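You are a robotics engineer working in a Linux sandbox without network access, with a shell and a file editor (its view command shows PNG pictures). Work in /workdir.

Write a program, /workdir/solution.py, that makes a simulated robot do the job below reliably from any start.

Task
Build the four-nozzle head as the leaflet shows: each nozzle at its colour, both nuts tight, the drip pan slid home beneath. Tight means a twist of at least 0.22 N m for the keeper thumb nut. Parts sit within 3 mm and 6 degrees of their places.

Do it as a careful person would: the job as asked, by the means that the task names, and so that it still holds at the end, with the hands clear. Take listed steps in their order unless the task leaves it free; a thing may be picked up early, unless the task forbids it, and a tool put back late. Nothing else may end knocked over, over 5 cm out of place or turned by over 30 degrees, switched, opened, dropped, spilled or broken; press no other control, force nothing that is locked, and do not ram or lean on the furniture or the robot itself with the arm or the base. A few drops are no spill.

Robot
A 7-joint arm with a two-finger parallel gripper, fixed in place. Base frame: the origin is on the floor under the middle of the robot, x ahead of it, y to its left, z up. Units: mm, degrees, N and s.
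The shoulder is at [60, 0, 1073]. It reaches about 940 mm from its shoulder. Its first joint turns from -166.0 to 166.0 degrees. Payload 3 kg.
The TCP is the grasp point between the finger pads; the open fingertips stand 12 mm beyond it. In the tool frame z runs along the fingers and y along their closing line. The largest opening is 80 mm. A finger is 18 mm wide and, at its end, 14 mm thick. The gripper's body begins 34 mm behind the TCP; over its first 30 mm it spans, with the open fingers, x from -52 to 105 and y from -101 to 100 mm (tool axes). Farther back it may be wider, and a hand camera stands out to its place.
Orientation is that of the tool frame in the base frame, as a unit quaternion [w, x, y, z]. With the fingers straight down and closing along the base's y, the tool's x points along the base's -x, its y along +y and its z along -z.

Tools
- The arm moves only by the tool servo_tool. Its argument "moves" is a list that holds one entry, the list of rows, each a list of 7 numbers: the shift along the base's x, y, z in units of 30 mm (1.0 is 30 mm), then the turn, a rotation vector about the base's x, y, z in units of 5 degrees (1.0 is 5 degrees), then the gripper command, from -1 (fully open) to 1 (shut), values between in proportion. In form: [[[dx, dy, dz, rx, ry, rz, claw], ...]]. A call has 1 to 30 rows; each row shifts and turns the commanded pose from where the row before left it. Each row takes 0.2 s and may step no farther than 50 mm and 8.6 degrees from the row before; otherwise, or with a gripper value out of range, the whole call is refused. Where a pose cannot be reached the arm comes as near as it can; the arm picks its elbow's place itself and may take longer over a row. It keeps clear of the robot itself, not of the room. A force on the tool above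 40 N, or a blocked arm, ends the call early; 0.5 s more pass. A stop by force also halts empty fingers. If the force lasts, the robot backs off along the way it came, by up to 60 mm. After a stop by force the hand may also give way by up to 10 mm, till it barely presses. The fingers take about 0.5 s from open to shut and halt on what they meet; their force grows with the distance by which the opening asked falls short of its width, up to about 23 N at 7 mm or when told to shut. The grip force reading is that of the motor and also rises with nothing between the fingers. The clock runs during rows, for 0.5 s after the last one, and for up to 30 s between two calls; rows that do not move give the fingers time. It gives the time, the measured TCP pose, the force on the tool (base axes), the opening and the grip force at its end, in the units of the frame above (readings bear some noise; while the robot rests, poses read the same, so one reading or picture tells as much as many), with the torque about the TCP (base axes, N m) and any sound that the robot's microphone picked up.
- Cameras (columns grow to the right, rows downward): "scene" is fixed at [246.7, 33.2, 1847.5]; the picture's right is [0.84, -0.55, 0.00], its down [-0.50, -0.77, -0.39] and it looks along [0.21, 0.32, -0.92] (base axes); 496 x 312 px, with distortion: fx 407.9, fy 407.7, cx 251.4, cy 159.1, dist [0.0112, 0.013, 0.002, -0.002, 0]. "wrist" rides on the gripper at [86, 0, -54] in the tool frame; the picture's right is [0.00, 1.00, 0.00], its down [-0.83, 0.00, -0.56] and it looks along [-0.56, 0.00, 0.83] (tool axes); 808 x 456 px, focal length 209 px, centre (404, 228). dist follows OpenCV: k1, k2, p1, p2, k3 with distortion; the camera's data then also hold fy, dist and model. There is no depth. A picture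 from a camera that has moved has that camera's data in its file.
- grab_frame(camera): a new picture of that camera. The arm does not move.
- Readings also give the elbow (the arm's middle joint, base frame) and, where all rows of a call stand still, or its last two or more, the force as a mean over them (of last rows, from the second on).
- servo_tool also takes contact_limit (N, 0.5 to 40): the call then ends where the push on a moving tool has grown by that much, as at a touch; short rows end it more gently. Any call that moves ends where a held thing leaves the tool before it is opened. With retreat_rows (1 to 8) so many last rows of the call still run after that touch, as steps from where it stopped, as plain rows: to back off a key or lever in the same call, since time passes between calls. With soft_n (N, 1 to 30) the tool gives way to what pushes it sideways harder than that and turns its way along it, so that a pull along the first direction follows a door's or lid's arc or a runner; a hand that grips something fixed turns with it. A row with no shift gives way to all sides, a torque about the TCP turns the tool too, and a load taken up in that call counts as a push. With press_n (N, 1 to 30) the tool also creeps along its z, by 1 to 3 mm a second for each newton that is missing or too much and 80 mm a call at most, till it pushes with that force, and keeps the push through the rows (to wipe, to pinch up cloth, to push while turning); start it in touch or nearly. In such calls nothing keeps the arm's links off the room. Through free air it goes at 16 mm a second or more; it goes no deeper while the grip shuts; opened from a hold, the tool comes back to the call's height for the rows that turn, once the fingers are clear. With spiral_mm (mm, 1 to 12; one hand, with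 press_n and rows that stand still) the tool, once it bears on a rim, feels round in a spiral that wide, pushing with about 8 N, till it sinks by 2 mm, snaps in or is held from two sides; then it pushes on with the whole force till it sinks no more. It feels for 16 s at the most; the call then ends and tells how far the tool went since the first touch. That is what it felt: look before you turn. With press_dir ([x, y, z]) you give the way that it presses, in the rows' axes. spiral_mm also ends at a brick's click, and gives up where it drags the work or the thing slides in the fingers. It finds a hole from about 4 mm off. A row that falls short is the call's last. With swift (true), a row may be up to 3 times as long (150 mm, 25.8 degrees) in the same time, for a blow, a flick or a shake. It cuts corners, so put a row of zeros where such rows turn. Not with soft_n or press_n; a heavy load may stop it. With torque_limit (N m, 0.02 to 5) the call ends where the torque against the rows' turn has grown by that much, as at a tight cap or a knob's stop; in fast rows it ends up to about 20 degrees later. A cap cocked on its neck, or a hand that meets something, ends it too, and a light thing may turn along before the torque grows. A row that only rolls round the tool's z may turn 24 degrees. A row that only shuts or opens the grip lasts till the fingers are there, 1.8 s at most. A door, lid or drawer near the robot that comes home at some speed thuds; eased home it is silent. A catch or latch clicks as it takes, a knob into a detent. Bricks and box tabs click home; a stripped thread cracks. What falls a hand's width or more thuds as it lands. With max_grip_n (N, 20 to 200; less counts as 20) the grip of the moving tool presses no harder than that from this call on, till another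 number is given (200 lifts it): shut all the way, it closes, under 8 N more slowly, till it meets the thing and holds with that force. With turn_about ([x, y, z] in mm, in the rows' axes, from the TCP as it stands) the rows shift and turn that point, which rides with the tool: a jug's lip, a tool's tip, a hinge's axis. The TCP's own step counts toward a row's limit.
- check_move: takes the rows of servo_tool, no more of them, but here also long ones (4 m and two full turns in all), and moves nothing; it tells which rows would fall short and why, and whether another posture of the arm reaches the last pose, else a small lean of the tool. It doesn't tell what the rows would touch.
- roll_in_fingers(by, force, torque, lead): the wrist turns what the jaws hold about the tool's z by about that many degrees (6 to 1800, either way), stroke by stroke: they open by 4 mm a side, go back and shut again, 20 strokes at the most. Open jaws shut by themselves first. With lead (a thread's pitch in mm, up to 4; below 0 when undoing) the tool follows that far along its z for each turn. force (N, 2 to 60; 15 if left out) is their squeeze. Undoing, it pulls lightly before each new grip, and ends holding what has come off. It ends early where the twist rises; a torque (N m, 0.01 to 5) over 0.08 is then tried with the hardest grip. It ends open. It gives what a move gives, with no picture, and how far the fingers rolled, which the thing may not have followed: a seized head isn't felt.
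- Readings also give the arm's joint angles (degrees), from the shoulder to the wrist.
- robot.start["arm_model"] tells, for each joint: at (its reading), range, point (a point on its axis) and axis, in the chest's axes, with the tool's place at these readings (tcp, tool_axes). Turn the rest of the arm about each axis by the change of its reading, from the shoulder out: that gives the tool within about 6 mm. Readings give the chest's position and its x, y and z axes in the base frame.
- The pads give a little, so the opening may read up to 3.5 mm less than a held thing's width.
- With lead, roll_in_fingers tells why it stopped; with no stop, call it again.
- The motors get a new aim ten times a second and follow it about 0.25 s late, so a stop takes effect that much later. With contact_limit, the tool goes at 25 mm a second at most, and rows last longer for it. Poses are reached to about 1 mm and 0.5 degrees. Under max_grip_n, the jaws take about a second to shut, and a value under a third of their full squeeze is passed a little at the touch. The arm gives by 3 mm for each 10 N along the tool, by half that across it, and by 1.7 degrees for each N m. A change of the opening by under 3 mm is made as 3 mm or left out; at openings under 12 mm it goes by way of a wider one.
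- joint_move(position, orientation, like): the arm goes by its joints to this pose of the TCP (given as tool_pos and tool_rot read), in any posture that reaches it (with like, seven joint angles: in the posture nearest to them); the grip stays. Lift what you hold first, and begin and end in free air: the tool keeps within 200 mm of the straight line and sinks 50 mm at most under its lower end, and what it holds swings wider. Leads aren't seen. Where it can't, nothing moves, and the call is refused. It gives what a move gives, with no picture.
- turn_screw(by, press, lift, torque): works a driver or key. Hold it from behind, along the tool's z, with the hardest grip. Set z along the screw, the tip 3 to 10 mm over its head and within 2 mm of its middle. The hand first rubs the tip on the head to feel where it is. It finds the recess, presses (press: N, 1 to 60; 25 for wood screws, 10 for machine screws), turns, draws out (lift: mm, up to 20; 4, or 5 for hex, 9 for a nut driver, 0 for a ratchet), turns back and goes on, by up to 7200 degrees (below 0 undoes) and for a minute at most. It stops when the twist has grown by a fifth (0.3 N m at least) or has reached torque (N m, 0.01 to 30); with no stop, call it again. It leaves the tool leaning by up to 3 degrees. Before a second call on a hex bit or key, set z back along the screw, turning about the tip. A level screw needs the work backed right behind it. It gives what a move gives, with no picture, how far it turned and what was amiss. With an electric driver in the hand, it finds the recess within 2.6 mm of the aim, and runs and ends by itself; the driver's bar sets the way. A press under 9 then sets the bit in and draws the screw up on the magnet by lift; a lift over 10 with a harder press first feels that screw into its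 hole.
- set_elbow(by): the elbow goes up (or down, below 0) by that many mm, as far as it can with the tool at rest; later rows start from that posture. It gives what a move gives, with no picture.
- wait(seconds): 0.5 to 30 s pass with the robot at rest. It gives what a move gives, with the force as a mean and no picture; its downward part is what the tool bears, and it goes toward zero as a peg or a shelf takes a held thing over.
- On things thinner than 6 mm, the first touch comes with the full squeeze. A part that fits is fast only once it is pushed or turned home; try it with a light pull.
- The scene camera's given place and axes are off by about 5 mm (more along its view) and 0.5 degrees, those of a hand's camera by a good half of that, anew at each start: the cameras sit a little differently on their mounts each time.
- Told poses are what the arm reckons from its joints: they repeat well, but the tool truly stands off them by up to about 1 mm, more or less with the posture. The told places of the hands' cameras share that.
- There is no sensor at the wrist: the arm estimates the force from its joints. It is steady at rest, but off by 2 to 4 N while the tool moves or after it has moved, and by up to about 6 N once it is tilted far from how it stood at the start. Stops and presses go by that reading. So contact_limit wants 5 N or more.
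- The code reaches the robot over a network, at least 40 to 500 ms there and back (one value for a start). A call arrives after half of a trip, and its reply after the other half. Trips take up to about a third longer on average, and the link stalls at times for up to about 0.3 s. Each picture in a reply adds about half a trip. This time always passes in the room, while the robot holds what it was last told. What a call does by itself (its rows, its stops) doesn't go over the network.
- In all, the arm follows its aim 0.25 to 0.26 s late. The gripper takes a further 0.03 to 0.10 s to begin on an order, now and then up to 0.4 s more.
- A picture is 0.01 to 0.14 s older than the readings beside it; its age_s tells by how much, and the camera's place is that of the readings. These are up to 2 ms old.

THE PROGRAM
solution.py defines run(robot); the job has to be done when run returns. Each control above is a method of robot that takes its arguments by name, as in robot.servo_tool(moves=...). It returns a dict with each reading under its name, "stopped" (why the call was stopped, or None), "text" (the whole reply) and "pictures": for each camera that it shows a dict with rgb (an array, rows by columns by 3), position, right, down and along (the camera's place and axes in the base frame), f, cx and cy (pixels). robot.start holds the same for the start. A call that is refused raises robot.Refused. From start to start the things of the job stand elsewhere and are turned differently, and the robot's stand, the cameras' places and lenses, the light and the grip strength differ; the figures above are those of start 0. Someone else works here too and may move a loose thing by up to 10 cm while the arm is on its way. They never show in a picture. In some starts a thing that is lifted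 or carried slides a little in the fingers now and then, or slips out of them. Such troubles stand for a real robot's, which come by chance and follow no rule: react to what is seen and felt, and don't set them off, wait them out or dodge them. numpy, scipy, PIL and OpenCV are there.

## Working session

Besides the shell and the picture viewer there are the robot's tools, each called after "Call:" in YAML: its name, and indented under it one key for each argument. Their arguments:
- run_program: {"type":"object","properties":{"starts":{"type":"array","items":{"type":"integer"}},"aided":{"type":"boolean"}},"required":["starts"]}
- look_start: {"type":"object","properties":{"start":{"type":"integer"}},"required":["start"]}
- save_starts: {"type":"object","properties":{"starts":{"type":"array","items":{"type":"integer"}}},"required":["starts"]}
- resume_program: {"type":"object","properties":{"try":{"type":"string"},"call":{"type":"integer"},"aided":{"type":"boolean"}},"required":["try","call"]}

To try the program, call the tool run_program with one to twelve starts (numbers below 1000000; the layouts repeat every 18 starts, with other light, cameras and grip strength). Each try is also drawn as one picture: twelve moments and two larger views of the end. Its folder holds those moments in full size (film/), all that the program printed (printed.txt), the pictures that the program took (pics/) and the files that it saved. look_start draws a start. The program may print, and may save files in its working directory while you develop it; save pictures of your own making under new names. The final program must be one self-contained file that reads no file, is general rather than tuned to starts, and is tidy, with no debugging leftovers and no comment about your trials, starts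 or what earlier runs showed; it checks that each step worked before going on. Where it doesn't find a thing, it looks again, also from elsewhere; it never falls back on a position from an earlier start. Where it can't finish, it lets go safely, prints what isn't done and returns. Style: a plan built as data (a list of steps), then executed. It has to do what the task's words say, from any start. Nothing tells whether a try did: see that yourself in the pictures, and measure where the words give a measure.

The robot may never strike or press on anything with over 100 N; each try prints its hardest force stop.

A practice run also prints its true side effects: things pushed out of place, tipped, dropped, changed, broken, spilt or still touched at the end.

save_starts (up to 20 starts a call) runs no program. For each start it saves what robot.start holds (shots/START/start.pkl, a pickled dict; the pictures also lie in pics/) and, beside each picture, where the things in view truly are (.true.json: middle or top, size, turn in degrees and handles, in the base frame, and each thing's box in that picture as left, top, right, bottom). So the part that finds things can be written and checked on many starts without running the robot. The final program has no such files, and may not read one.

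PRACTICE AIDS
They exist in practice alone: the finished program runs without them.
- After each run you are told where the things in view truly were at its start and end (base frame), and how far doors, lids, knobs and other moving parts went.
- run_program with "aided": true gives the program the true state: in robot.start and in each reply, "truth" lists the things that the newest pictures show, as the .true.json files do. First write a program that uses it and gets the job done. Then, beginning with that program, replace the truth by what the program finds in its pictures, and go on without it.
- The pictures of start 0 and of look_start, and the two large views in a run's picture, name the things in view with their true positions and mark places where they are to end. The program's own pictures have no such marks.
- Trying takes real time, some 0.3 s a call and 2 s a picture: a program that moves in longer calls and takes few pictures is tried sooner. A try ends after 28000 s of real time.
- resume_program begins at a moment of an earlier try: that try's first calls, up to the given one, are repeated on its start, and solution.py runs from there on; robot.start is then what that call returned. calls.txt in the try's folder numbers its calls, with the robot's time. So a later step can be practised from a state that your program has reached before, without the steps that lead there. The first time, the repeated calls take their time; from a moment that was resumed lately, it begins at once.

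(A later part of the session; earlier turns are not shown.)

```bash
cd /workdir; ls; wc -l src/*.py; cat src/a_geometry.py src/b_vision.py
```

```text
__pycache__
dev
pics
runs
shots
solution.py
src
start0
tmp
  328 src/a_geometry.py
  220 src/b_vision.py
  153 src/c_arm.py
  177 src/d_bench.py
  201 src/e_plan.py
  285 src/f_job.py
  231 src/g_build.py
 1595 total
"""Builds the four-nozzle head: pan, bushes, nozzles, spacers, keeper bar, thumb nuts.

The hand camera finds every part by matching a model of its edges to the pictures. Each move is
checked against a model of the bench before it is made, and each step is checked once it is done.
Units are mm, degrees and N. A pose is a 4 x 4 matrix in the base frame.
"""
import copy
import functools
import itertools
from collections import namedtuple

import cv2
import numpy as np
from scipy.spatial.transform import Rotation

# ---------------------------------------------------------------- geometry

TABLE = 740.0
UP = np.array([0.0, 0.0, 1.0])
FAR = 30.0


def turn(axis, degrees):
    return Rotation.from_euler(axis, degrees, degrees=True).as_matrix()


def pose(position=(0, 0, 0), rotation=np.eye(3)):
    T = np.eye(4)
    T[:3, :3], T[:3, 3] = rotation, position
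    return T


def flat(x, y, yaw=0.0, z=TABLE):
    return pose((x, y, z), turn("z", yaw))


def inverse(T):
    return pose(-T[:3, :3].T @ T[:3, 3], T[:3, :3].T)


def apply(T, points):
    return np.asarray(points, float) @ T[:3, :3].T + T[:3, 3]


def shifted(T, offset):
    return pose(T[:3, 3] + offset, T[:3, :3])


def nudged(T, step, pivot):
    """T moved by step: a shift, then a rotation vector in degrees about the pivot."""
    R = Rotation.from_rotvec(step[3:], degrees=True).as_matrix()
    return pose(R @ (T[:3, 3] - pivot) + pivot + step[:3], R @ T[:3, :3])


def unit(v):
    return v / (np.linalg.norm(v, axis=-1, keepdims=True) + 1e-12)


def bearing(v):
    return float(np.degrees(np.arctan2(v[1], v[0])))


def towards(degrees):
    return np.array([np.cos(np.radians(degrees)), np.sin(np.radians(degrees)), 0.0])


def angle(a, b):
    return float(np.degrees(np.arccos(np.clip(unit(a) @ unit(b), -1, 1))))


def wrapped(degrees):
    return (degrees + 180.0) % 360.0 - 180.0


def apart(a, b):
    """The horizontal distance between two points."""
    return float(np.hypot(a[0] - b[0], a[1] - b[1]))


class Block:
    """A box, or the upright cylinder in it, placed by the pose of its middle."""

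    def __init__(self, T, half, is_round=False):
        self.T, self.half, self.is_round = T, np.asarray(half, float), is_round

    def placed(self, T):
        return Block(T @ self.T, self.half, self.is_round)

    def distance(self, points):
        local = (points - self.T[:3, 3]) @ self.T[:3, :3]
        q = np.abs(local) - self.half
        if self.is_round:
            q = np.stack([np.hypot(local[..., 0], local[..., 1]) - self.half[0], q[..., 2]], -1)
        return np.linalg.norm(np.maximum(q, 0), axis=-1) + np.minimum(q.max(-1), 0)

    def hides(self, points, eye, grow):
        """Which of the points lie behind the box, grown by so much, as seen from the eye."""
        back = inverse(self.T)
        start = apply(back, eye)
        way = apply(back, points) - start + 1e-9
        a, b = (-self.half - grow - start) / way, (self.half + grow - start) / way
        enter, leave = np.minimum(a, b).max(-1), np.maximum(a, b).min(-1)
        return (enter < leave) & (enter < 1) & (leave > 0)

    def skin(self, spacing=np.inf):
        """Points over the surface; without a spacing, just enough to span its outline."""
        ticks = [np.linspace(-h, h, 2 + int(2 * h / spacing)) for h in self.half]
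        if self.is_round:
            around = np.linspace(0, 2 * np.pi, 16, endpoint=False)
            local = [(self.half[0] * np.cos(a), self.half[0] * np.sin(a), z)
                     for a in around for z in ticks[2]]
        else:
            local = np.array(list(itertools.product(*ticks)))
            local = local[(np.abs(local) >= self.half - 1e-6).any(1)]
        return apply(self.T, local)


def box(x, y, z):
    """A block from its spans; a single number spans that far to both sides."""
    spans = np.array([(-s, s) if np.isscalar(s) else s for s in (x, y, z)], float)
    return Block(pose(spans.mean(1)), np.abs(spans[:, 1] - spans[:, 0]) / 2)


def post(radius, z, x=0.0):
    return Block(pose((x, 0, np.mean(z))), (radius, radius, (z[1] - z[0]) / 2), True)


def line(a, b, spacing=6.0):
    """Points along an edge, with their tangents."""
    a, b = np.array(a, float), np.array(b, float)
    n = max(3, int(np.linalg.norm(b - a) / spacing))
    return a + ((np.arange(n) + 0.5) / n)[:, None] * (b - a), np.tile(unit(b - a), (n, 1))


def ring(radius, z, x=0.0, n=24):
    a = np.linspace(0, 2 * np.pi, n, endpoint=False)
    points = np.c_[x + radius * np.cos(a), radius * np.sin(a), np.full(n, z)]
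    return points, unit(np.roll(points, -1, 0) - np.roll(points, 1, 0))


def rectangle(x, y, z):
    y0, y1 = (-y, y) if np.isscalar(y) else y
    corners = [(-x, y0, z), (x, y0, z), (x, y1, z), (-x, y1, z)]
    return [line(corners[i - 1], corners[i]) for i in range(4)]


def joined(edges):
    return tuple(np.vstack(column) for column in zip(*edges))


class Shape:
    """A thing made of blocks, with the edges and the plan (see search) by which it is recognised."""

    def __init__(self, name, blocks, edges=(), plan=(), colour="any"):
        self.name, self.blocks, self.plan, self.colour = name, blocks, plan, colour
        self.fixed_edges = joined(edges) if edges else None
        self.skin = np.vstack([block.skin(12) for block in blocks])
        self.low, self.high = self.skin.min(0), self.skin.max(0)
        self.middle = (self.low + self.high) / 2
        self.core = np.vstack([0.75 * block.skin(12) + 0.25 * block.T[:3, 3] for block in blocks])

    def gap(self, points):
        """The least distance to points given in the shape's own frame, up to FAR."""
        near = points[((points > self.low - FAR) & (points < self.high + FAR)).all(1)]
        return min(FAR, *(b.distance(near).min() for b in self.blocks)) if len(near) else FAR

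    def edges(self, eye):
        """The edge points and tangents that an eye, given in the shape's own frame, can see."""
        points, tangents = self.fixed_edges
        seen = ~np.any([b.hides(points, eye, -1.0) for b in self.blocks], 0)
        return points[seen], tangents[seen]

    def hulls(self):
        """Groups of points whose convex hulls make up the shape."""
        return [block.skin() for block in self.blocks]


class Turned(Shape):
    """A round thing given by its profile of (z, radius, depth of five lobes), and its bore.

    spot is the (z, radius) of a ball inside it that shows its colour, seam those of a colour's border.
    """

    def __init__(self, name, profile, spot, colour, bore=None, seam=None):
        self.profile = np.array([(*p, 0.0)[:3] for p in profile], float)
        self.profile[:, 0] += 1e-3 * np.arange(len(profile))
        self.spot, self.bore, self.seam = spot, bore, seam
        self.sections = [(a, b) for a, b in zip(self.profile, self.profile[1:]) if b[0] - a[0] > 0.1]
        blocks = [post(max(a[1], b[1]), (a[0], b[0])) for a, b in self.sections]
        super().__init__(name, blocks, (), [(spot[0], colour, [post(spot[1], (-9, 9))])], colour)

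    def resting(self, lean):
        """Its pose on a level top, spot over the origin, with its axis leaning so far towards x."""
        R = turn("y", lean)
        lowest = (self.profile[:, 0] * R[2, 2] - self.profile[:, 1] * abs(R[2, 0])).min()
        return pose((-R[0, 2] * self.spot[0], 0, -lowest), R)

    def leans(self):
        """The leans at which it can come to rest: one for each long side of its outline's hull."""
        outline = np.vstack([self.profile[:, :2], self.profile[:, :2] * (1, -1)])
        hull = cv2.convexHull(np.float32(outline))[:, 0]
        sides = [b - a for a, b in zip(hull, np.roll(hull, -1, 0))
                 if np.linalg.norm(b - a) > 0.15 * np.ptp(outline[:, 0])]
        return sorted({round(angle(np.array([-side[1], side[0]]), np.array([1.0, 0]))) for side in sides})

    def radius(self, z, around):
        heights, radii, lobes = self.profile.T
        return (np.interp(z, heights, radii)
                - np.interp(z, heights, lobes) * (1 - np.cos(5 * around)) / 2)

    def section(self, z, n=40):
        return ring(self.radius(z, np.linspace(0, 2 * np.pi, n, endpoint=False)), z, n=n)

    def contains(self, points):
        x, y, z = np.moveaxis(points, -1, 0)
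        return ((np.hypot(x, y) < self.radius(z, np.arctan2(y, x)) - 0.12)
                & (z > self.profile[0, 0] + 0.1) & (z < self.profile[-1, 0] - 0.1))

    def edges(self, eye):
        """The outline as seen from the eye, and the near halves of the bore's rim and of the seam."""
        edges = [self.section(z) for z in self.profile[:, 0]]
        if np.hypot(eye[0], eye[1]) > 1.5 * self.profile[:, 1].max():
            for a, b in self.sections:
                if b[0] - a[0] > 3:
                    ends = [self.section(z, 120)[0] for z in (a[0], b[0])]
                    sideways = [np.cross(unit((e - eye) * (1, 1, 0)), eye)[:, 2] for e in ends]
                    for pick in (np.argmin, np.argmax):
                        edges.append(line(*(e[pick(s)] for e, s in zip(ends, sideways)), 2.5))
        points, tangents = joined(edges)
        steps = np.r_[0.5:4:0.5, 4:20:1.0, 20:130:3.0]
        sight = points[:, None] + np.r_[-steps, steps][:, None] * unit(eye - points)[:, None]
        outline = ~self.contains(sight).any(1)
        edges = [(points[outline], tangents[outline])]
        rims = [(z, self.bore) for z, side in ((self.profile[0, 0], -1), (self.profile[-1, 0], 1))
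                if self.bore and side * unit(eye - (0, 0, z))[2] > 0.25]
        for z, radius in rims + [self.seam] * bool(self.seam):
            points, tangents = ring(radius, z)
            near = points[:, :2] @ eye[:2] > radius ** 2
            edges.append((points[near], tangents[near]))
        return joined(edges)

    def hulls(self):
        return [np.vstack([self.section(a[0], 20)[0], self.section(b[0], 20)[0]])
                for a, b in self.sections]


# ---------------------------------------------------------------- the parts and the hand

HOLES = (-90.0, -30.0, 30.0, 90.0)
STUDS = (-145.0, 145.0)
PLATE_TOP, BRIDGE_TOP, STUD_TOP = 10.0, 110.0, 145.0
CADDY_TOP, SLOTS = 80.0, (-75.0, -25.0, 25.0, 75.0)

FRAME = Shape(
    "frame",
    [box(165, (-78, 45.5), (0, PLATE_TOP)), box(165, 22, (98, BRIDGE_TOP)), box(128, (31, 37), (PLATE_TOP, 18))]
    + [box((122 * s, 128 * s), (-38, 31), (PLATE_TOP, 18)) for s in (-1, 1)]
    + [post(10, (PLATE_TOP, 98), x) for x in STUDS] + [post(4, (BRIDGE_TOP, STUD_TOP), x) for x in STUDS],
    rectangle(164.9, 22.1, BRIDGE_TOP) + rectangle(164.5, (-77.9, 45.4), 9.1)
    + [ring(12.15, BRIDGE_TOP, x) for x in HOLES],
    [(9, "any", [box(165, (-78, 45), 9)]), (105, "any", [box(165, 22, 9)])])
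KEEPER = Shape(
    "keeper bar", [box(163, 18, (0, 10))],
    rectangle(162.9, 18.15, 10) + [ring(11, 10, x) for x in HOLES] + [ring(4.3, 10, x, 12) for x in STUDS],
    [(8, "any", [box(163, 18, 9)])])
PAN = Shape(
    "drip pan", [box(120, 28, (0, 18)), box(6, (-64, -28), (0, 22))],
    rectangle(119.8, 28, 17.8) + rectangle(119.5, 27.5, 0.6) + rectangle(6.15, (-63.7, -29), 21.6)
    + [line((x, y, 1), (x, y, 17), 4) for x in (-119.7, 119.7) for y in (-27.7, 27.7)]
    + [line((x, -63.7, 1), (x, -63.7, 21), 4) for x in (-6, 6)],
    [(15, "any", [box(120, 28, 9), box(6, (-64, -28), 9)])])
CADDY = Shape(
    "caddy", [box(102, 22, (66, CADDY_TOP)), box(108, 40, (0, 3))]
    + [box((92 * s, 102 * s), 22, (3, 66)) for s in (-1, 1)],
    rectangle(101.8, 21.8, CADDY_TOP) + rectangle(107.5, 40.2, 3),
    [(2, "any", [box(108, 40, 9)]), (78, "any", [box(102, 22, 9)]),
     (125, "cap", [post(9, (-9, 9), x) for x in SLOTS])])
LEAFLET = Shape(
    "leaflet", [box(211, (0, 304), (-3, 0)).placed(pose(rotation=turn("x", 60.6))), box(211, (0, 193), (0, 3)),
                box(211, (145, 193), (0, 130))],
    [line(a, b, 14) for a, b in itertools.pairwise(
        [(-211, 0, 1), (211, 0, 1), (211, 149.5, 265), (-211, 149.5, 265), (-211, 0, 1)])],
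    [(2, "any", [box(211, (0, 190), 9)]), (130, "any", [box(211, (73, 150), 9)])])
BUSH = Turned("guide bush", [(0, 11.2), (14.5, 12.3), (14.5, 17.1), (24, 17.1)], (16, 15), "grey", bore=8.3)
SPACER = Turned("spacer", [(0, 11.1), (15, 11.1)], (8, 10), "orange", bore=4.4)
NUT = Turned("thumb nut", [(0, 8.2), (13, 8.2), (13, 16.3, 2.8), (24, 16.1, 2.8)], (16, 14), "black")
NOZZLE_PROFILE = [(-47, 6.25), (0, 6.25), (0, 14), (4.7, 14), (4.7, 8.8), (24, 8.8), (24, 9.3), (53, 9.3), (56, 6.5)]
NOZZLES = {colour: Turned(f"{colour} nozzle", [(-72.5, tip), (-64, tip), *NOZZLE_PROFILE], (38, 9), colour, seam=(24, 9.3))
           for colour, tip in (("yellow", 2.5), ("red", 3.5), ("green", 4.5), ("blue", 5.5))}
APRON = Shape("way in for the pan", [box(124, (-88, -70), (0, 60)), box(32, (-126, -70), (0, 60))])
SURROUNDS = box(165, 126, (0, 60))

SHOULDER = np.array([60.0, 0.0, 1073.0])
FINGERTIP = 12.0
CAMERA = pose((86.3, 0, -54.0), turn("y", -34.1) @ turn("z", 90))
PALM = [box(22, 101, (-50, -34)), box(31, 101, (-100, -50)), box((-52, -28), 18, (-86, -46)),
        box((30, 78), 6, (-100, -66)), box(13, 13, (-24, 3)).placed(CAMERA),
        post(45, (-160, -100)), box(40, (-90, 0), (-142, -100)), box(12, (40, 106), (-120, -90)),
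        post(60, (-265, -160))]
WRIST = Shape("wrist", [post(54, (-56, 100)), post(46, (100, 128))])


def fingers(opening):
    y = opening / 2
    return [box(9, (s * (y + a), s * (y + b)), z) for s in (-1, 1)
            for a, b, z in ((0, 14.5, (-5, FINGERTIP)), (8, 20, (-13, -5)), (12, 26.5, (-34, -13)))]


@functools.cache
def hand_shape(opening):
    return Shape("hand", PALM + fingers(opening))


class Thing:
    """Something on the bench: loose until it is built in, confirmed once found again where it was."""

    def __init__(self, shape, T, loose=True):
        self.shape, self.T, self.loose, self.confirmed = shape, T, loose, False

    @property
    def middle(self):
        return apply(self.T, self.shape.middle)

    @property
    def blocks(self):
        return [block.placed(self.T) for block in self.shape.blocks]


# ---------------------------------------------------------------- pictures

MAT_TINT = np.array([0.26, 0.11])


class View:
    """One picture with the place of its camera; mount corrects where the hand camera sits."""

    def __init__(self, picture, opening=None, mount=np.eye(4)):
        self.focal = np.array([picture["f"], picture.get("fy", picture["f"])])
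        self.centre = np.array([picture["cx"], picture["cy"]], float)
        rgb = np.asarray(picture["rgb"])
        if picture.get("dist") is not None:
            lens = np.array([[self.focal[0], 0, self.centre[0]], [0, self.focal[1], self.centre[1]], [0, 0, 1]])
            rgb = cv2.undistort(rgb, lens, np.asarray(picture["dist"], float))
        self.image = cv2.GaussianBlur(rgb.astype(np.float32), (0, 0), 0.7)
        self.size = rgb.shape[:2]
        axes = np.array([picture["right"], picture["down"], picture["along"]], float).T
        self.told = pose(picture["position"], Rotation.from_matrix(axes).as_matrix())
        self.on_hand = opening is not None
        self.tool = self.told @ inverse(CAMERA)
        self.hand = [b.placed(self.tool) for b in PALM[:2] + fingers(opening)] if self.on_hand else []
        self.remount(mount)
        self.open = ~self.paint([b.skin() for b in self.hand], 4)
        self.colours = self.sort_colours()

    def remount(self, mount):
        self.T = self.told @ mount if self.on_hand else self.told
        self.eye = self.T[:3, 3]

    def sort_colours(self):
        """Masks of the bench's colours, with the white balance and the brightness taken from the mat."""
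        smooth = cv2.GaussianBlur(self.image, (0, 0), 0.6) + 6
        red, green, blue = np.moveaxis(np.log(smooth), -1, 0)
        a, b = green - red, green - blue
        greenish = self.open & (a > 0.2) & (a < 0.45) & (b > -0.03) & (b < 0.2)
        if greenish.sum() > 300:
            a, b = a - np.median(a[greenish]) + MAT_TINT[0], b - np.median(b[greenish]) + MAT_TINT[1]
        light = green - np.median(green[greenish if greenish.sum() > 300 else self.open])
        black = light < -0.85
        mat = (np.hypot(a - MAT_TINT[0] - 0.02, b - MAT_TINT[1] - 0.01) < 0.145) & ~black
        caps = {"red": (a < -0.45) & (b < 0.35) & (b > -0.45), "yellow": (a > -0.3) & (a < 0.08) & (b > 0.5),
                "green": (a > 0.55) & (b > 0.27), "blue": (b < -0.4) & (a > 0.15)}
        return {**caps, "cap": np.any(list(caps.values()), 0), "mat": mat, "any": ~mat,
                "grey": (np.abs(a) < 0.25) & (np.abs(b) < 0.3) & ~mat & (light > -0.45),
                "black": black & (np.abs(a) < 0.45) & (b < 0.35) & (b > -0.55),
                "orange": (a < -0.3) & (b > 0.4) & (b > -0.6 * a)}

    def project(self, points):
        local = (np.asarray(points, float) - self.eye) @ self.T[:3, :3]
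        return self.centre + self.focal * local[..., :2] / np.maximum(local[..., 2:], 1.0)

    def rays(self, pixels):
        xy = (np.asarray(pixels, float) - self.centre) / self.focal
        return np.concatenate([xy, np.ones_like(xy[..., :1])], -1) @ self.T[:3, :3].T

    def on_level(self, pixels, z):
        rays = self.rays(pixels)
        return self.eye + rays * (z - self.eye[2]) / np.minimum(rays[..., 2:], -1e-3)

    def shows(self, points, blocks=(), grow=-1.2):
        """Which points are in the picture and behind neither the hand nor the blocks, grown by so much."""
        u, v = np.moveaxis(self.project(points), -1, 0)
        seen = (u > 4) & (u < self.size[1] - 5) & (v > 4) & (v < self.size[0] - 5)
        for block in self.hand:
            seen &= ~block.hides(points, self.eye, 0.7)
        for block in blocks:
            seen &= ~block.hides(points, self.eye, grow)
        return seen

    def paint(self, hulls, grow=0):
        """The mask that groups of points cover with their convex hulls."""
        mask = np.zeros(self.size, np.uint8)
        for points in hulls:
            ahead = (points - self.eye) @ self.T[:3, 2] > 5
            if ahead.sum() > 2:
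                pixels = np.clip(self.project(points[ahead]), -8000, 8000)
                cv2.fillConvexPoly(mask, cv2.convexHull(np.round(pixels * 8).astype(np.int32)), 1, shift=3)
        if grow:
            mask = cv2.dilate(mask, cv2.getStructuringElement(cv2.MORPH_ELLIPSE, (2 * grow + 1,) * 2))
        return mask > 0

    def silhouette(self, things, grow=0):
        return self.paint([apply(t.T, hull) for t in things for hull in t.shape.hulls()], grow)

    def sample(self, image, pixels):
        pixels = np.clip(pixels, -9999, 9999).astype(np.float32)
        return cv2.remap(image, pixels[..., 0], pixels[..., 1], cv2.INTER_LINEAR)

    def share(self, colour, points):
        """The share of the points at which the picture shows this colour."""
        return float(self.sample(np.float32(self.colours[colour]), self.project(points)[None]).mean())

    def tint(self, point, beside):
        """The logarithms of green over red and green over blue at a point, less those of a grey beside it."""
        red, green, blue = np.log(self.sample(self.image, self.project([[point, beside]]))[0].T + 6)
        return -np.diff([green - red, green - blue])[:, 0]

    def edges_of(self, shape, T, blocks=()):
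        """The points of a shape's edges that show, and the edges' normals in the picture."""
        points, tangents = shape.edges(apply(inverse(T), self.eye))
        points, tangents = apply(T, points), tangents @ T[:3, :3].T
        seen = self.shows(points, blocks)
        points = points[seen]
        along = unit(self.project(points + 0.3 * tangents[seen]) - self.project(points))
        return points, along[:, ::-1] * (-1, 1)

    def match(self, points, normals, reach):
        """How far along its normal each point lies from a picture edge; NaN where there is none."""
        steps = np.arange(-reach - 0.75, reach + 0.76, 0.25)
        across = self.project(points)[:, None] + steps[:, None] * normals[:, None]
        along = (normals[:, ::-1] * (1, -1))[:, None]
        profile = sum(self.sample(self.image, across + k * along) for k in (-1, 0, 1)) / 3
        slope = cv2.GaussianBlur(np.linalg.norm(profile[:, 4:] - profile[:, :-4], axis=2), (7, 1), 1.5,
                                 borderType=cv2.BORDER_REPLICATE)
        before, here, after = slope[:, :-2], slope[:, 1:-1], slope[:, 2:]
        offsets = steps[3:-3] + 0.125 * (before - after) / np.minimum(before - 2 * here + after, -1e-6)
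        peaks = (here >= before) & (here > after) & (here > 5)
        worth = np.where(peaks, np.sqrt(here) * np.exp(-0.5 * (steps[3:-3] / reach) ** 2), 0)
        best = (np.arange(len(points)), worth.argmax(1))
        return np.where(peaks[best], offsets[best], np.nan)

    def sensitivity(self, points, normals):
        """Pixels along the normals for each mm that the points move."""
        local = (points - self.eye) @ self.T[:3, :3]
        scaled = normals * self.focal / local[:, 2:]
        return np.c_[scaled, -(scaled * local[:, :2]).sum(1) / local[:, 2]] @ self.T[:3, :3].T


Fit = namedtuple("Fit", "T support count")
ON_TABLE = (30, 30, 0.5, 0, 0, 30)


def robust_step(rows, errors, spread, offset, scale):
    """Least squares that ignores stray matches, with a prior of this spread about the offset."""
    free = spread > 0
    prior = np.diag(1 / spread[free] ** 2)
    rows, step = rows[:, free], np.zeros(len(spread))
    for width in (3 * scale, 2 * scale, scale, scale, scale):
        weights = 1 / (1 + ((errors - rows @ step[free]) / width) ** 2) ** 2 / (2.5 * scale) ** 2
        step[free] = np.linalg.solve(rows.T @ (rows * weights[:, None]) + prior,
                                     rows.T @ (errors * weights) - prior @ offset[free])
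    return step


def fit(shape, T, views, spread=ON_TABLE, blocks=(), reaches=(5, 3, 2, 1.5), heading=0.0, mount=None):
    """Moves a pose till the shape's edges lie on those of the pictures.

    spread says how far it may go, along and about level axes with x towards the heading. Given a
    mount, the hand camera's seat is adjusted too, in place. support is the share of matching edges.
    """
    spread = np.r_[spread, [5, 5, 5, 0.6, 0.6, 0.6] if mount is not None else []].astype(float)
    offset, axes = np.zeros(len(spread)), turn("z", heading)
    for reach in (*reaches, None):
        pivot, rows, errors = apply(T, shape.middle), [], []
        for view in views:
            points, normals = view.edges_of(shape, T, blocks)
            if len(points):
                pull = view.sensitivity(points, normals)
                columns = [pull @ axes, np.radians(np.cross(points - pivot, pull)) @ axes]
                if mount is not None:
                    columns += [-pull @ view.T[:3, :3],
                                -np.radians(np.cross(points - view.eye, pull)) @ view.T[:3, :3]]
                rows.append(np.hstack(columns))
                errors.append(view.match(points, normals, reach or 1.5))
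        if not rows:
            return Fit(T, 0.0, 0)
        rows, errors = np.vstack(rows), np.concatenate(errors)
        found = np.isfinite(errors)
        if reach is None:
            return Fit(T, float(np.mean(np.abs(np.where(found, errors, 9)) < 0.7)), len(errors))
        step = robust_step(rows[found], errors[found], spread, offset, max(0.6, reach / 3))
        offset += step
        T = nudged(T, np.r_[axes @ step[:3], axes @ step[3:6]], pivot)
        if mount is not None:
            mount[:] = mount @ nudged(np.eye(4), step[6:], np.zeros(3))
            for view in views:
                view.remount(mount)


CELL = 4.0


def grid_about(middle, reach):
    ticks = np.arange(-(reach // CELL), reach // CELL + 1) * CELL
    return np.stack([*np.meshgrid(ticks + middle[0], ticks + middle[1]), np.zeros((len(ticks),) * 2)], -1)


def levelled(views, masks, usable, points):
    """Each picture's vote at these points: 1 in its mask, -1 outside it, 0 where it can't tell."""
    return np.array([view.sample(np.float32((mask * 2.0 - 1) * ok), view.project(points))
                     for view, mask, ok in zip(views, masks, usable)])


def search(plan, views, usable, grid, allowed, yaws, count):
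    """The likeliest places of a thing, with scores up to 1, found by sliding its plan over the bench.

    The plan lists (height, colour, blocks): at that height they show that colour, with mat around.
    """
    scores = np.zeros((len(yaws), *grid.shape[:2]), np.float32)
    for height, colour, blocks in plan:
        points = grid + (TABLE + height) * UP
        votes = levelled(views, [v.colours[colour] for v in views], usable, points)
        body = np.where(allowed, votes.sum(0) / np.maximum(np.abs(votes).sum(0), 1), np.float32(-0.5))
        votes = levelled(views, [v.colours["mat"] for v in views], usable, points)
        mat = np.where(votes.max(0) > 0, votes.max(0), votes.min(0))
        patch = grid_about((0, 0), 24 + max(np.linalg.norm(b.skin()[:, :2], axis=1).max() for b in blocks))
        for score, yaw in zip(scores, yaws):
            distance = np.min([b.distance(patch @ turn("z", yaw)) for b in blocks], 0)
            for image, kernel, weight in ((body, distance < -2, 0.65), (mat, abs(distance - 12) < 7, 0.35)):
                score += cv2.filter2D(image, -1, np.float32(kernel * weight / kernel.sum()),
                                      borderType=cv2.BORDER_CONSTANT)
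    best, places = scores.max(0) / len(plan), []
    for _ in range(count):
        i, j = np.unravel_index(best.argmax(), best.shape)
        places.append((float(best[i, j]), flat(*grid[i, j, :2], yaws[scores[:, i, j].argmax()])))
        best[np.linalg.norm(grid - grid[i, j], axis=-1) < 28] = -1
    return places
```

```bash
cd /workdir; cat src/c_arm.py src/d_bench.py
```

```text
# ---------------------------------------------------------------- the arm

class Trouble(Exception):
    """An attempt went wrong; the step may be tried again."""


class Dropped(Trouble):
    """The part has left the fingers."""


def stance(position, heading, tilt=0.0):
    """Where the hand stands: its TCP, the way its camera faces, and its fingers' lean that way."""
    midway = bearing(position - SHOULDER) + 45
    return np.array([*position, midway + wrapped(heading - midway), tilt], float)


def tool(s):
    return pose(s[:3], turn("z", s[3]) @ turn("y", 180 - s[4]))


def stance_of(T):
    heading = bearing(T[:3, 1]) - 90
    return stance(T[:3, 3], heading, bearing((-T[2, 2], T[:3, 2] @ towards(heading))))


def moved(s, offset):
    return s + np.r_[offset, 0, 0]


def between(a, b, step, degrees):
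    """Evenly spaced stances from just after a up to b."""
    n = max(1.0, np.linalg.norm(b[:3] - a[:3]) / step, np.linalg.norm(b[3:] - a[3:]) / degrees)
    return list(np.linspace(a, b, int(np.ceil(n)) + 1)[1:])


def wrist_of(s):
    """The wrist's pose with the elbow up, and how much room the joints then have (1 is ample)."""
    pointing = tool(s)[:3, 2]
    flange = s[:3] - 207 * pointing - SHOULDER
    azimuth = bearing(flange)
    radial = towards(azimuth)
    outward = unit(radial - (radial @ pointing) * pointing)
    span = flange - 88 * outward
    length = np.linalg.norm(span)
    bend = np.degrees(np.arccos(min(1, (length ** 2 + 393 ** 2 - 327 ** 2) / (2 * 393 * length)))) + 12
    wrist_bend = bearing((span @ radial, span[2])) - bend - bearing((pointing @ radial, pointing[2]))
    room = min((712 - length) / 25, (length - 208) / 25, (wrapped(wrist_bend) + 24) / 20,
               (156 - abs(s[3] - azimuth - 45)) / 20)
    return pose(SHOULDER + span, np.c_[outward, pointing, np.cross(outward, pointing)]), room


class Arm:
    """Moves the hand and keeps track of the pose that the robot was last told to hold."""

    def __init__(self, robot):
        self.robot, self.claw, self.mount = robot, 80.0, np.eye(4)
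        self.read(robot.start)

    def read(self, reply):
        w, x, y, z = reply["tool_rot"]
        self.reply = reply
        self.T = self.aim = pose(reply["tool_pos"], Rotation.from_quat((x, y, z, w)).as_matrix())
        self.force, self.opening = np.array(reply["force"]), reply["opening"]

    @property
    def stance(self):
        return stance_of(self.aim)

    def call(self, control, **arguments):
        try:
            self.read(getattr(self.robot, control)(**arguments))
        except self.robot.Refused as refusal:
            raise Trouble(f"the robot refused a move: {refusal}") from refusal
        return self.reply["stopped"]

    def follow(self, stances, **options):
        """Runs one row for each stance. Returns why the arm stopped early, or None."""
        for first in range(0, len(stances), 30):
            rows, aim = [], self.aim
            for s in stances[first:first + 30]:
                T = tool(s)
                spin = Rotation.from_matrix(T[:3, :3] @ aim[:3, :3].T).as_rotvec(degrees=True)
                rows.append([*((T[:3, 3] - aim[:3, 3]) / 30).tolist(), *(spin / 5).tolist(), 1 - self.claw / 40])
                aim = T
            stopped = self.call("servo_tool", moves=[rows], **options)
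            if stopped and "left the tool" in stopped:
                raise Dropped("the part slipped out of the fingers")
            if stopped or "out of reach" in self.reply["text"]:
                return stopped or "out of reach"
            if "press_n" not in options:
                self.aim = aim
        return None

    def move(self, *stances, step=45.0, **options):
        path = [self.stance]
        for s in stances:
            path += between(path[-1], s, step, min(7.5, step))
        stopped = self.follow(path[1:], **options)
        if stopped:
            raise Trouble(f"the arm was stopped: {stopped}")

    def rise(self, height):
        self.move(moved(self.stance, height * UP), step=18)

    def settle(self, s):
        """Goes to a stance slowly, and makes up for what the arm still stands off it."""
        self.move(s, step=8)
        error = s[:3] - self.T[:3, 3]
        if 0.7 < np.linalg.norm(error) < 4:
            self.aim = shifted(self.aim, -0.7 * error)
            self.move(s, step=8)

    def reckon(self):
        """In free air: starts anew from the measured pose, should the aim have strayed from it."""
        if np.linalg.norm(self.aim[:3, 3] - self.T[:3, 3]) > 1.8:
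            self.aim = self.T

    def advance(self, s, way):
        """Goes gently to a stance, and along the way a little past it, till the hand bears on something.

        Returns how far short of the stance that was.
        """
        if not self.follow(between(self.stance, moved(s, -1.5 * way), 8, 5), contact_limit=12):
            free, lag = self.force, self.aim[:3, 3] - self.T[:3, 3]
            for depth in (0.5, 2.0, 3.5, 5.0):
                self.move(moved(s, depth * way), step=2)
                note("advance", depth, (self.aim[:3, 3] - self.T[:3, 3]) @ way, lag @ way, (free - self.force) @ way)
                if (self.aim[:3, 3] - self.T[:3, 3]) @ way > 1.0 or (free - self.force) @ way > 5:
                    break
        return float((s[:3] - self.T[:3, 3]) @ way)

    def turn_back(self, heading, wrist):
        """Turns the hand back to a heading, at which its last joint had this reading, the way it came."""
        s, near = self.stance, heading + wrist - self.reply["joint angles"][6]
        s[3] = near + wrapped(s[3] - near)
        self.follow(between(s, np.r_[s[:3], heading, 0], 45, 7.5))

    def ease(self):
        """Takes the load off whatever the hand bears on."""
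        self.move(np.r_[self.T[:3, 3], self.stance[3:]], step=3)

    def grip(self, opening):
        self.claw = float(np.clip(opening, 0, 80))
        self.follow([self.stance])

    def look(self):
        picture = self.robot.grab_frame(camera="wrist")["pictures"]["wrist"]
        return View(picture, self.opening, self.mount)

    def scene(self):
        return View(self.robot.grab_frame(camera="scene")["pictures"]["scene"])


# ---------------------------------------------------------------- the bench

STOCK = {FRAME: 1, PAN: 1, KEEPER: 1, CADDY: 1, LEAFLET: 1, **{n: 1 for n in NOZZLES.values()},
         BUSH: 4, SPACER: 2, NUT: 2}
SURE = 0.42


class Bench:
    """What stands where, as last seen."""

    def __init__(self):
        self.things, self.lost, self.grid, self.inland = [], [], None, None

    def all(self, shape):
        return [thing for thing in self.things if thing.shape is shape]

    def loose(self, shape):
        return [thing for thing in self.all(shape) if thing.loose]

    def missing(self):
        return [shape for shape, count in STOCK.items() if len(self.all(shape)) < count]

    def others(self, *things):
        return [thing for thing in self.things if thing not in things]

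    def blocks(self, *but):
        return [block for thing in self.others(*but) for block in thing.blocks]

    def outline(self, views):
        """Maps the table top, as each cell's distance from its edge."""
        points = np.vstack([view.on_level(np.argwhere(cv2.erode(
            np.uint8(view.colours["mat"] & view.open), np.ones((9, 9))))[::7, ::-1], TABLE) for view in views])
        points = points[np.linalg.norm(points - SHOULDER, axis=1) < 1400]
        if len(points) < 200:
            raise Trouble("the bench's mat is not in sight")
        middle = (points.min(0) + points.max(0)) / 2
        self.grid = grid_about(middle, 780)
        top = np.zeros(self.grid.shape[:2], np.uint8)
        cv2.fillConvexPoly(top, cv2.convexHull(np.int32((points - self.grid[0, 0])[:, :2] / CELL)), 1)
        self.inland = CELL * (cv2.distanceTransform(top, cv2.DIST_L2, 3) - cv2.distanceTransform(1 - top, cv2.DIST_L2, 3))

    def from_edge(self, points):
        cells = np.clip(np.int32(np.round((points - self.grid[0, 0])[..., :2] / CELL)), 0, len(self.grid) - 1)
        return self.inland[cells[..., 1], cells[..., 0]]

    def lose(self, thing):
        """Strikes a thing off, and notes where to begin looking for it."""
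        self.things = self.others(thing)
        self.lost = [other for other in self.lost if other is not thing] + [thing]

    def strike_off(self, views, but=None):
        """Loses the loose things in whose place the pictures show bare mat. Returns whether any."""
        gone = []
        for thing, view in itertools.product(self.others(but), views):
            if thing.loose and not thing.confirmed and thing not in gone:
                core = apply(thing.T, thing.shape.core)
                seen = core[view.shows(core, self.blocks(thing), 3) & (np.linalg.norm(core - view.eye, axis=1) < 380)]
                if (len(seen) > len(core) / 3 and view.share("mat", seen) > 0.5
                        and fit(thing.shape, thing.T, [view], (3, 3, 0, 0, 0, 3), reaches=(2,)).support < SURE):
                    note("gone", thing.shape.name, thing.T, view.share("mat", seen))
                    gone.append(thing)
        for thing in gone:
            self.lose(thing)
        return bool(gone)

    def take_stock(self, views, shapes=STOCK, fallen=False):
        """Looks in the pictures for whatever is not accounted for, if need be in any resting pose."""
        for shape in shapes:
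            if shape in NOZZLES.values():
                self.find_in_caddy(shape, views)
            if shape in self.missing():
                if isinstance(shape, Turned) and (fallen or shape in NOZZLES.values()):
                    self.find_fallen(shape, views)
                else:
                    self.find(shape, STOCK[shape] - len(self.all(shape)), views)
        for old in self.lost:
            for thing in self.loose(old.shape):
                thing.confirmed |= apart(thing.middle, old.middle) < 5
        self.lost = [thing for thing in self.lost if thing.shape in self.missing()]

    def find(self, shape, wanted, views):
        usable = [view.open & ~view.silhouette(self.things, 2) for view in views]
        yaws = [0] if isinstance(shape, Turned) else np.arange(0, 360 if shape in (FRAME, PAN) else 180, 5)
        if shape is LEAFLET and self.all(FRAME):
            yaws = bearing(self.all(FRAME)[0].T[:3, 0]) + np.arange(-40, 41, 4)
        found = []
        for score, T in search(shape.plan, views, usable, self.grid, self.inland > -20, yaws, wanted + 3):
            if score > 0.3 and (shape is LEAFLET or apart(T[:3, 3], SHOULDER) < 960):
                result = fit(shape, T, views, blocks=self.blocks(), reaches=(8, 5, 3, 2))
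                found.append((score + 0.4 * result.support, result.T))
                note("found", shape.name, round(score, 2), round(result.support, 2), result.T)
        for worth, T in sorted(found, key=lambda entry: -entry[0]):
            thing = Thing(shape, T, shape not in (FRAME, LEAFLET))
            if (worth > 0.65 and len(self.all(shape)) < STOCK[shape]
                    and all(apart(thing.middle, twin.middle) > 20 for twin in self.loose(shape))):
                self.things.append(thing)

    def find_in_caddy(self, shape, views):
        for caddy, x in itertools.product(self.all(CADDY), SLOTS):
            T = caddy.T @ pose((x, 0, CADDY_TOP))
            cap = apply(T, [(0, 0, z) for z in (46, 49, 52)])
            shares = [view.share(shape.colour, cap) for view in views if view.shows(cap).all()]
            if not self.all(shape) and shares and np.mean(shares) > 0.4:
                self.things.append(Thing(shape, T))

    def level_at(self, point):
        """The height of the table, or of the frame's plate where that lies under the point."""
        plate = self.all(FRAME)[0].blocks[0]
        return TABLE + PLATE_TOP * (plate.distance(np.r_[point[:2], TABLE + 5]) < 0)

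    def find_fallen(self, shape, views):
        """Finds a round part by its colour, and then the resting pose that fits the pictures best."""
        alike = [t for t in self.things if shape is BUSH or t.shape.colour == shape.colour]
        usable = [view.open & ~view.silhouette(alike, 2) for view in views]
        plan = [(13, shape.colour, [post(shape.spot[1], (-9, 9))])]
        for score, spot in search(plan, views, usable, self.grid, self.inland > -20, [0], 3):
            if score > 0.15 and shape in self.missing():
                spot[2, 3] = self.level_at(spot[:3, 3])
                poses = [spot @ flat(0, 0, yaw, 0) @ shape.resting(lean) for lean in shape.leans()
                         for yaw in ((0, 24, 48) if lean in (0, 180) else range(0, 360, 15))]
                poses.sort(key=lambda T: -self.overlap(Thing(shape, T), views, usable))
                fits = [fit(shape, T, views, (8, 8, 1, 0, 0, 15), self.blocks(), (8, 5, 3, 2, 1.5)) for T in poses[:8]]
                worths = [f.support + self.overlap(Thing(shape, f.T), views, usable) for f in fits]
                best = fits[int(np.argmax(worths))]
                note("fallen", shape.name, score, best.T, best.support, best.count, np.array(worths))
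                if best.support > 0.4 and max(worths) > 0.95:
                    self.things.append(Thing(shape, best.T))

    @staticmethod
    def overlap(thing, views, usable):
        """How well a thing's outline and the patch that it stands on in the pictures agree, up to 1."""
        shared = either = 0
        for view, ok in zip(views, usable):
            drawn = view.silhouette([thing])
            around_it = view.paint([apply(thing.T, thing.shape.skin)], 12) & ok
            patch = view.colours[thing.shape.colour] | view.colours["any"] & drawn
            shared += np.count_nonzero(drawn & patch & around_it)
            either += np.count_nonzero((drawn | patch) & around_it)
        return shared / max(either, 1)

    def free_spots(self, near, room, count, but):
        """Places within easy reach with so much bare table around them, the nearest first."""
        points = self.grid[::6, ::6].reshape(-1, 3) + (TABLE + 8) * UP
        reach = np.hypot(*(points - SHOULDER)[:, :2].T)
        points = points[(reach > 380) & (reach < 690) & (self.from_edge(points) > 70)]
        blocks = self.blocks(but) + [SURROUNDS.placed(self.all(FRAME)[0].T)]
        gaps = np.min([block.distance(points + h * UP) - h / 2 for block in blocks for h in (0, 90)], 0)
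        gaps = np.minimum(gaps, self.from_edge(points))
        cost = np.hypot(*(points - near)[:, :2].T) + 12 * np.maximum(room - gaps, 0)
        spots = []
        for point in points[np.argsort(cost)]:
            if len(spots) < count and all(apart(point, spot) > 45 for spot in spots):
                spots.append(point)
        return spots

    def gap(self, shape, T, but=()):
        """The least distance between a shape at this pose and the things on the bench, up to FAR."""
        least = FAR
        for thing in self.others(*but):
            to_shape = inverse(T) @ thing.T
            spans = np.linalg.norm(shape.high - shape.low) + np.linalg.norm(thing.shape.high - thing.shape.low)
            if np.linalg.norm(apply(to_shape, thing.shape.middle) - shape.middle) < spans / 2 + FAR:
                least = min(least, shape.gap(apply(to_shape, thing.shape.skin)),
                            thing.shape.gap(apply(inverse(to_shape), shape.skin)))
        return least

    def clearance(self, s, opening, but=(), least_room=0.0):
        """How far the hand at this stance is from everything; far below zero if out of reach."""
        T = tool(s)
        wrist, room = wrist_of(s)
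        if room < least_room:
            return -FAR
        hand = hand_shape(round(opening))
        return min(self.gap(hand, T, but), self.gap(WRIST, wrist, but),
                   apply(T, hand.skin)[:, 2].min() - TABLE)
```

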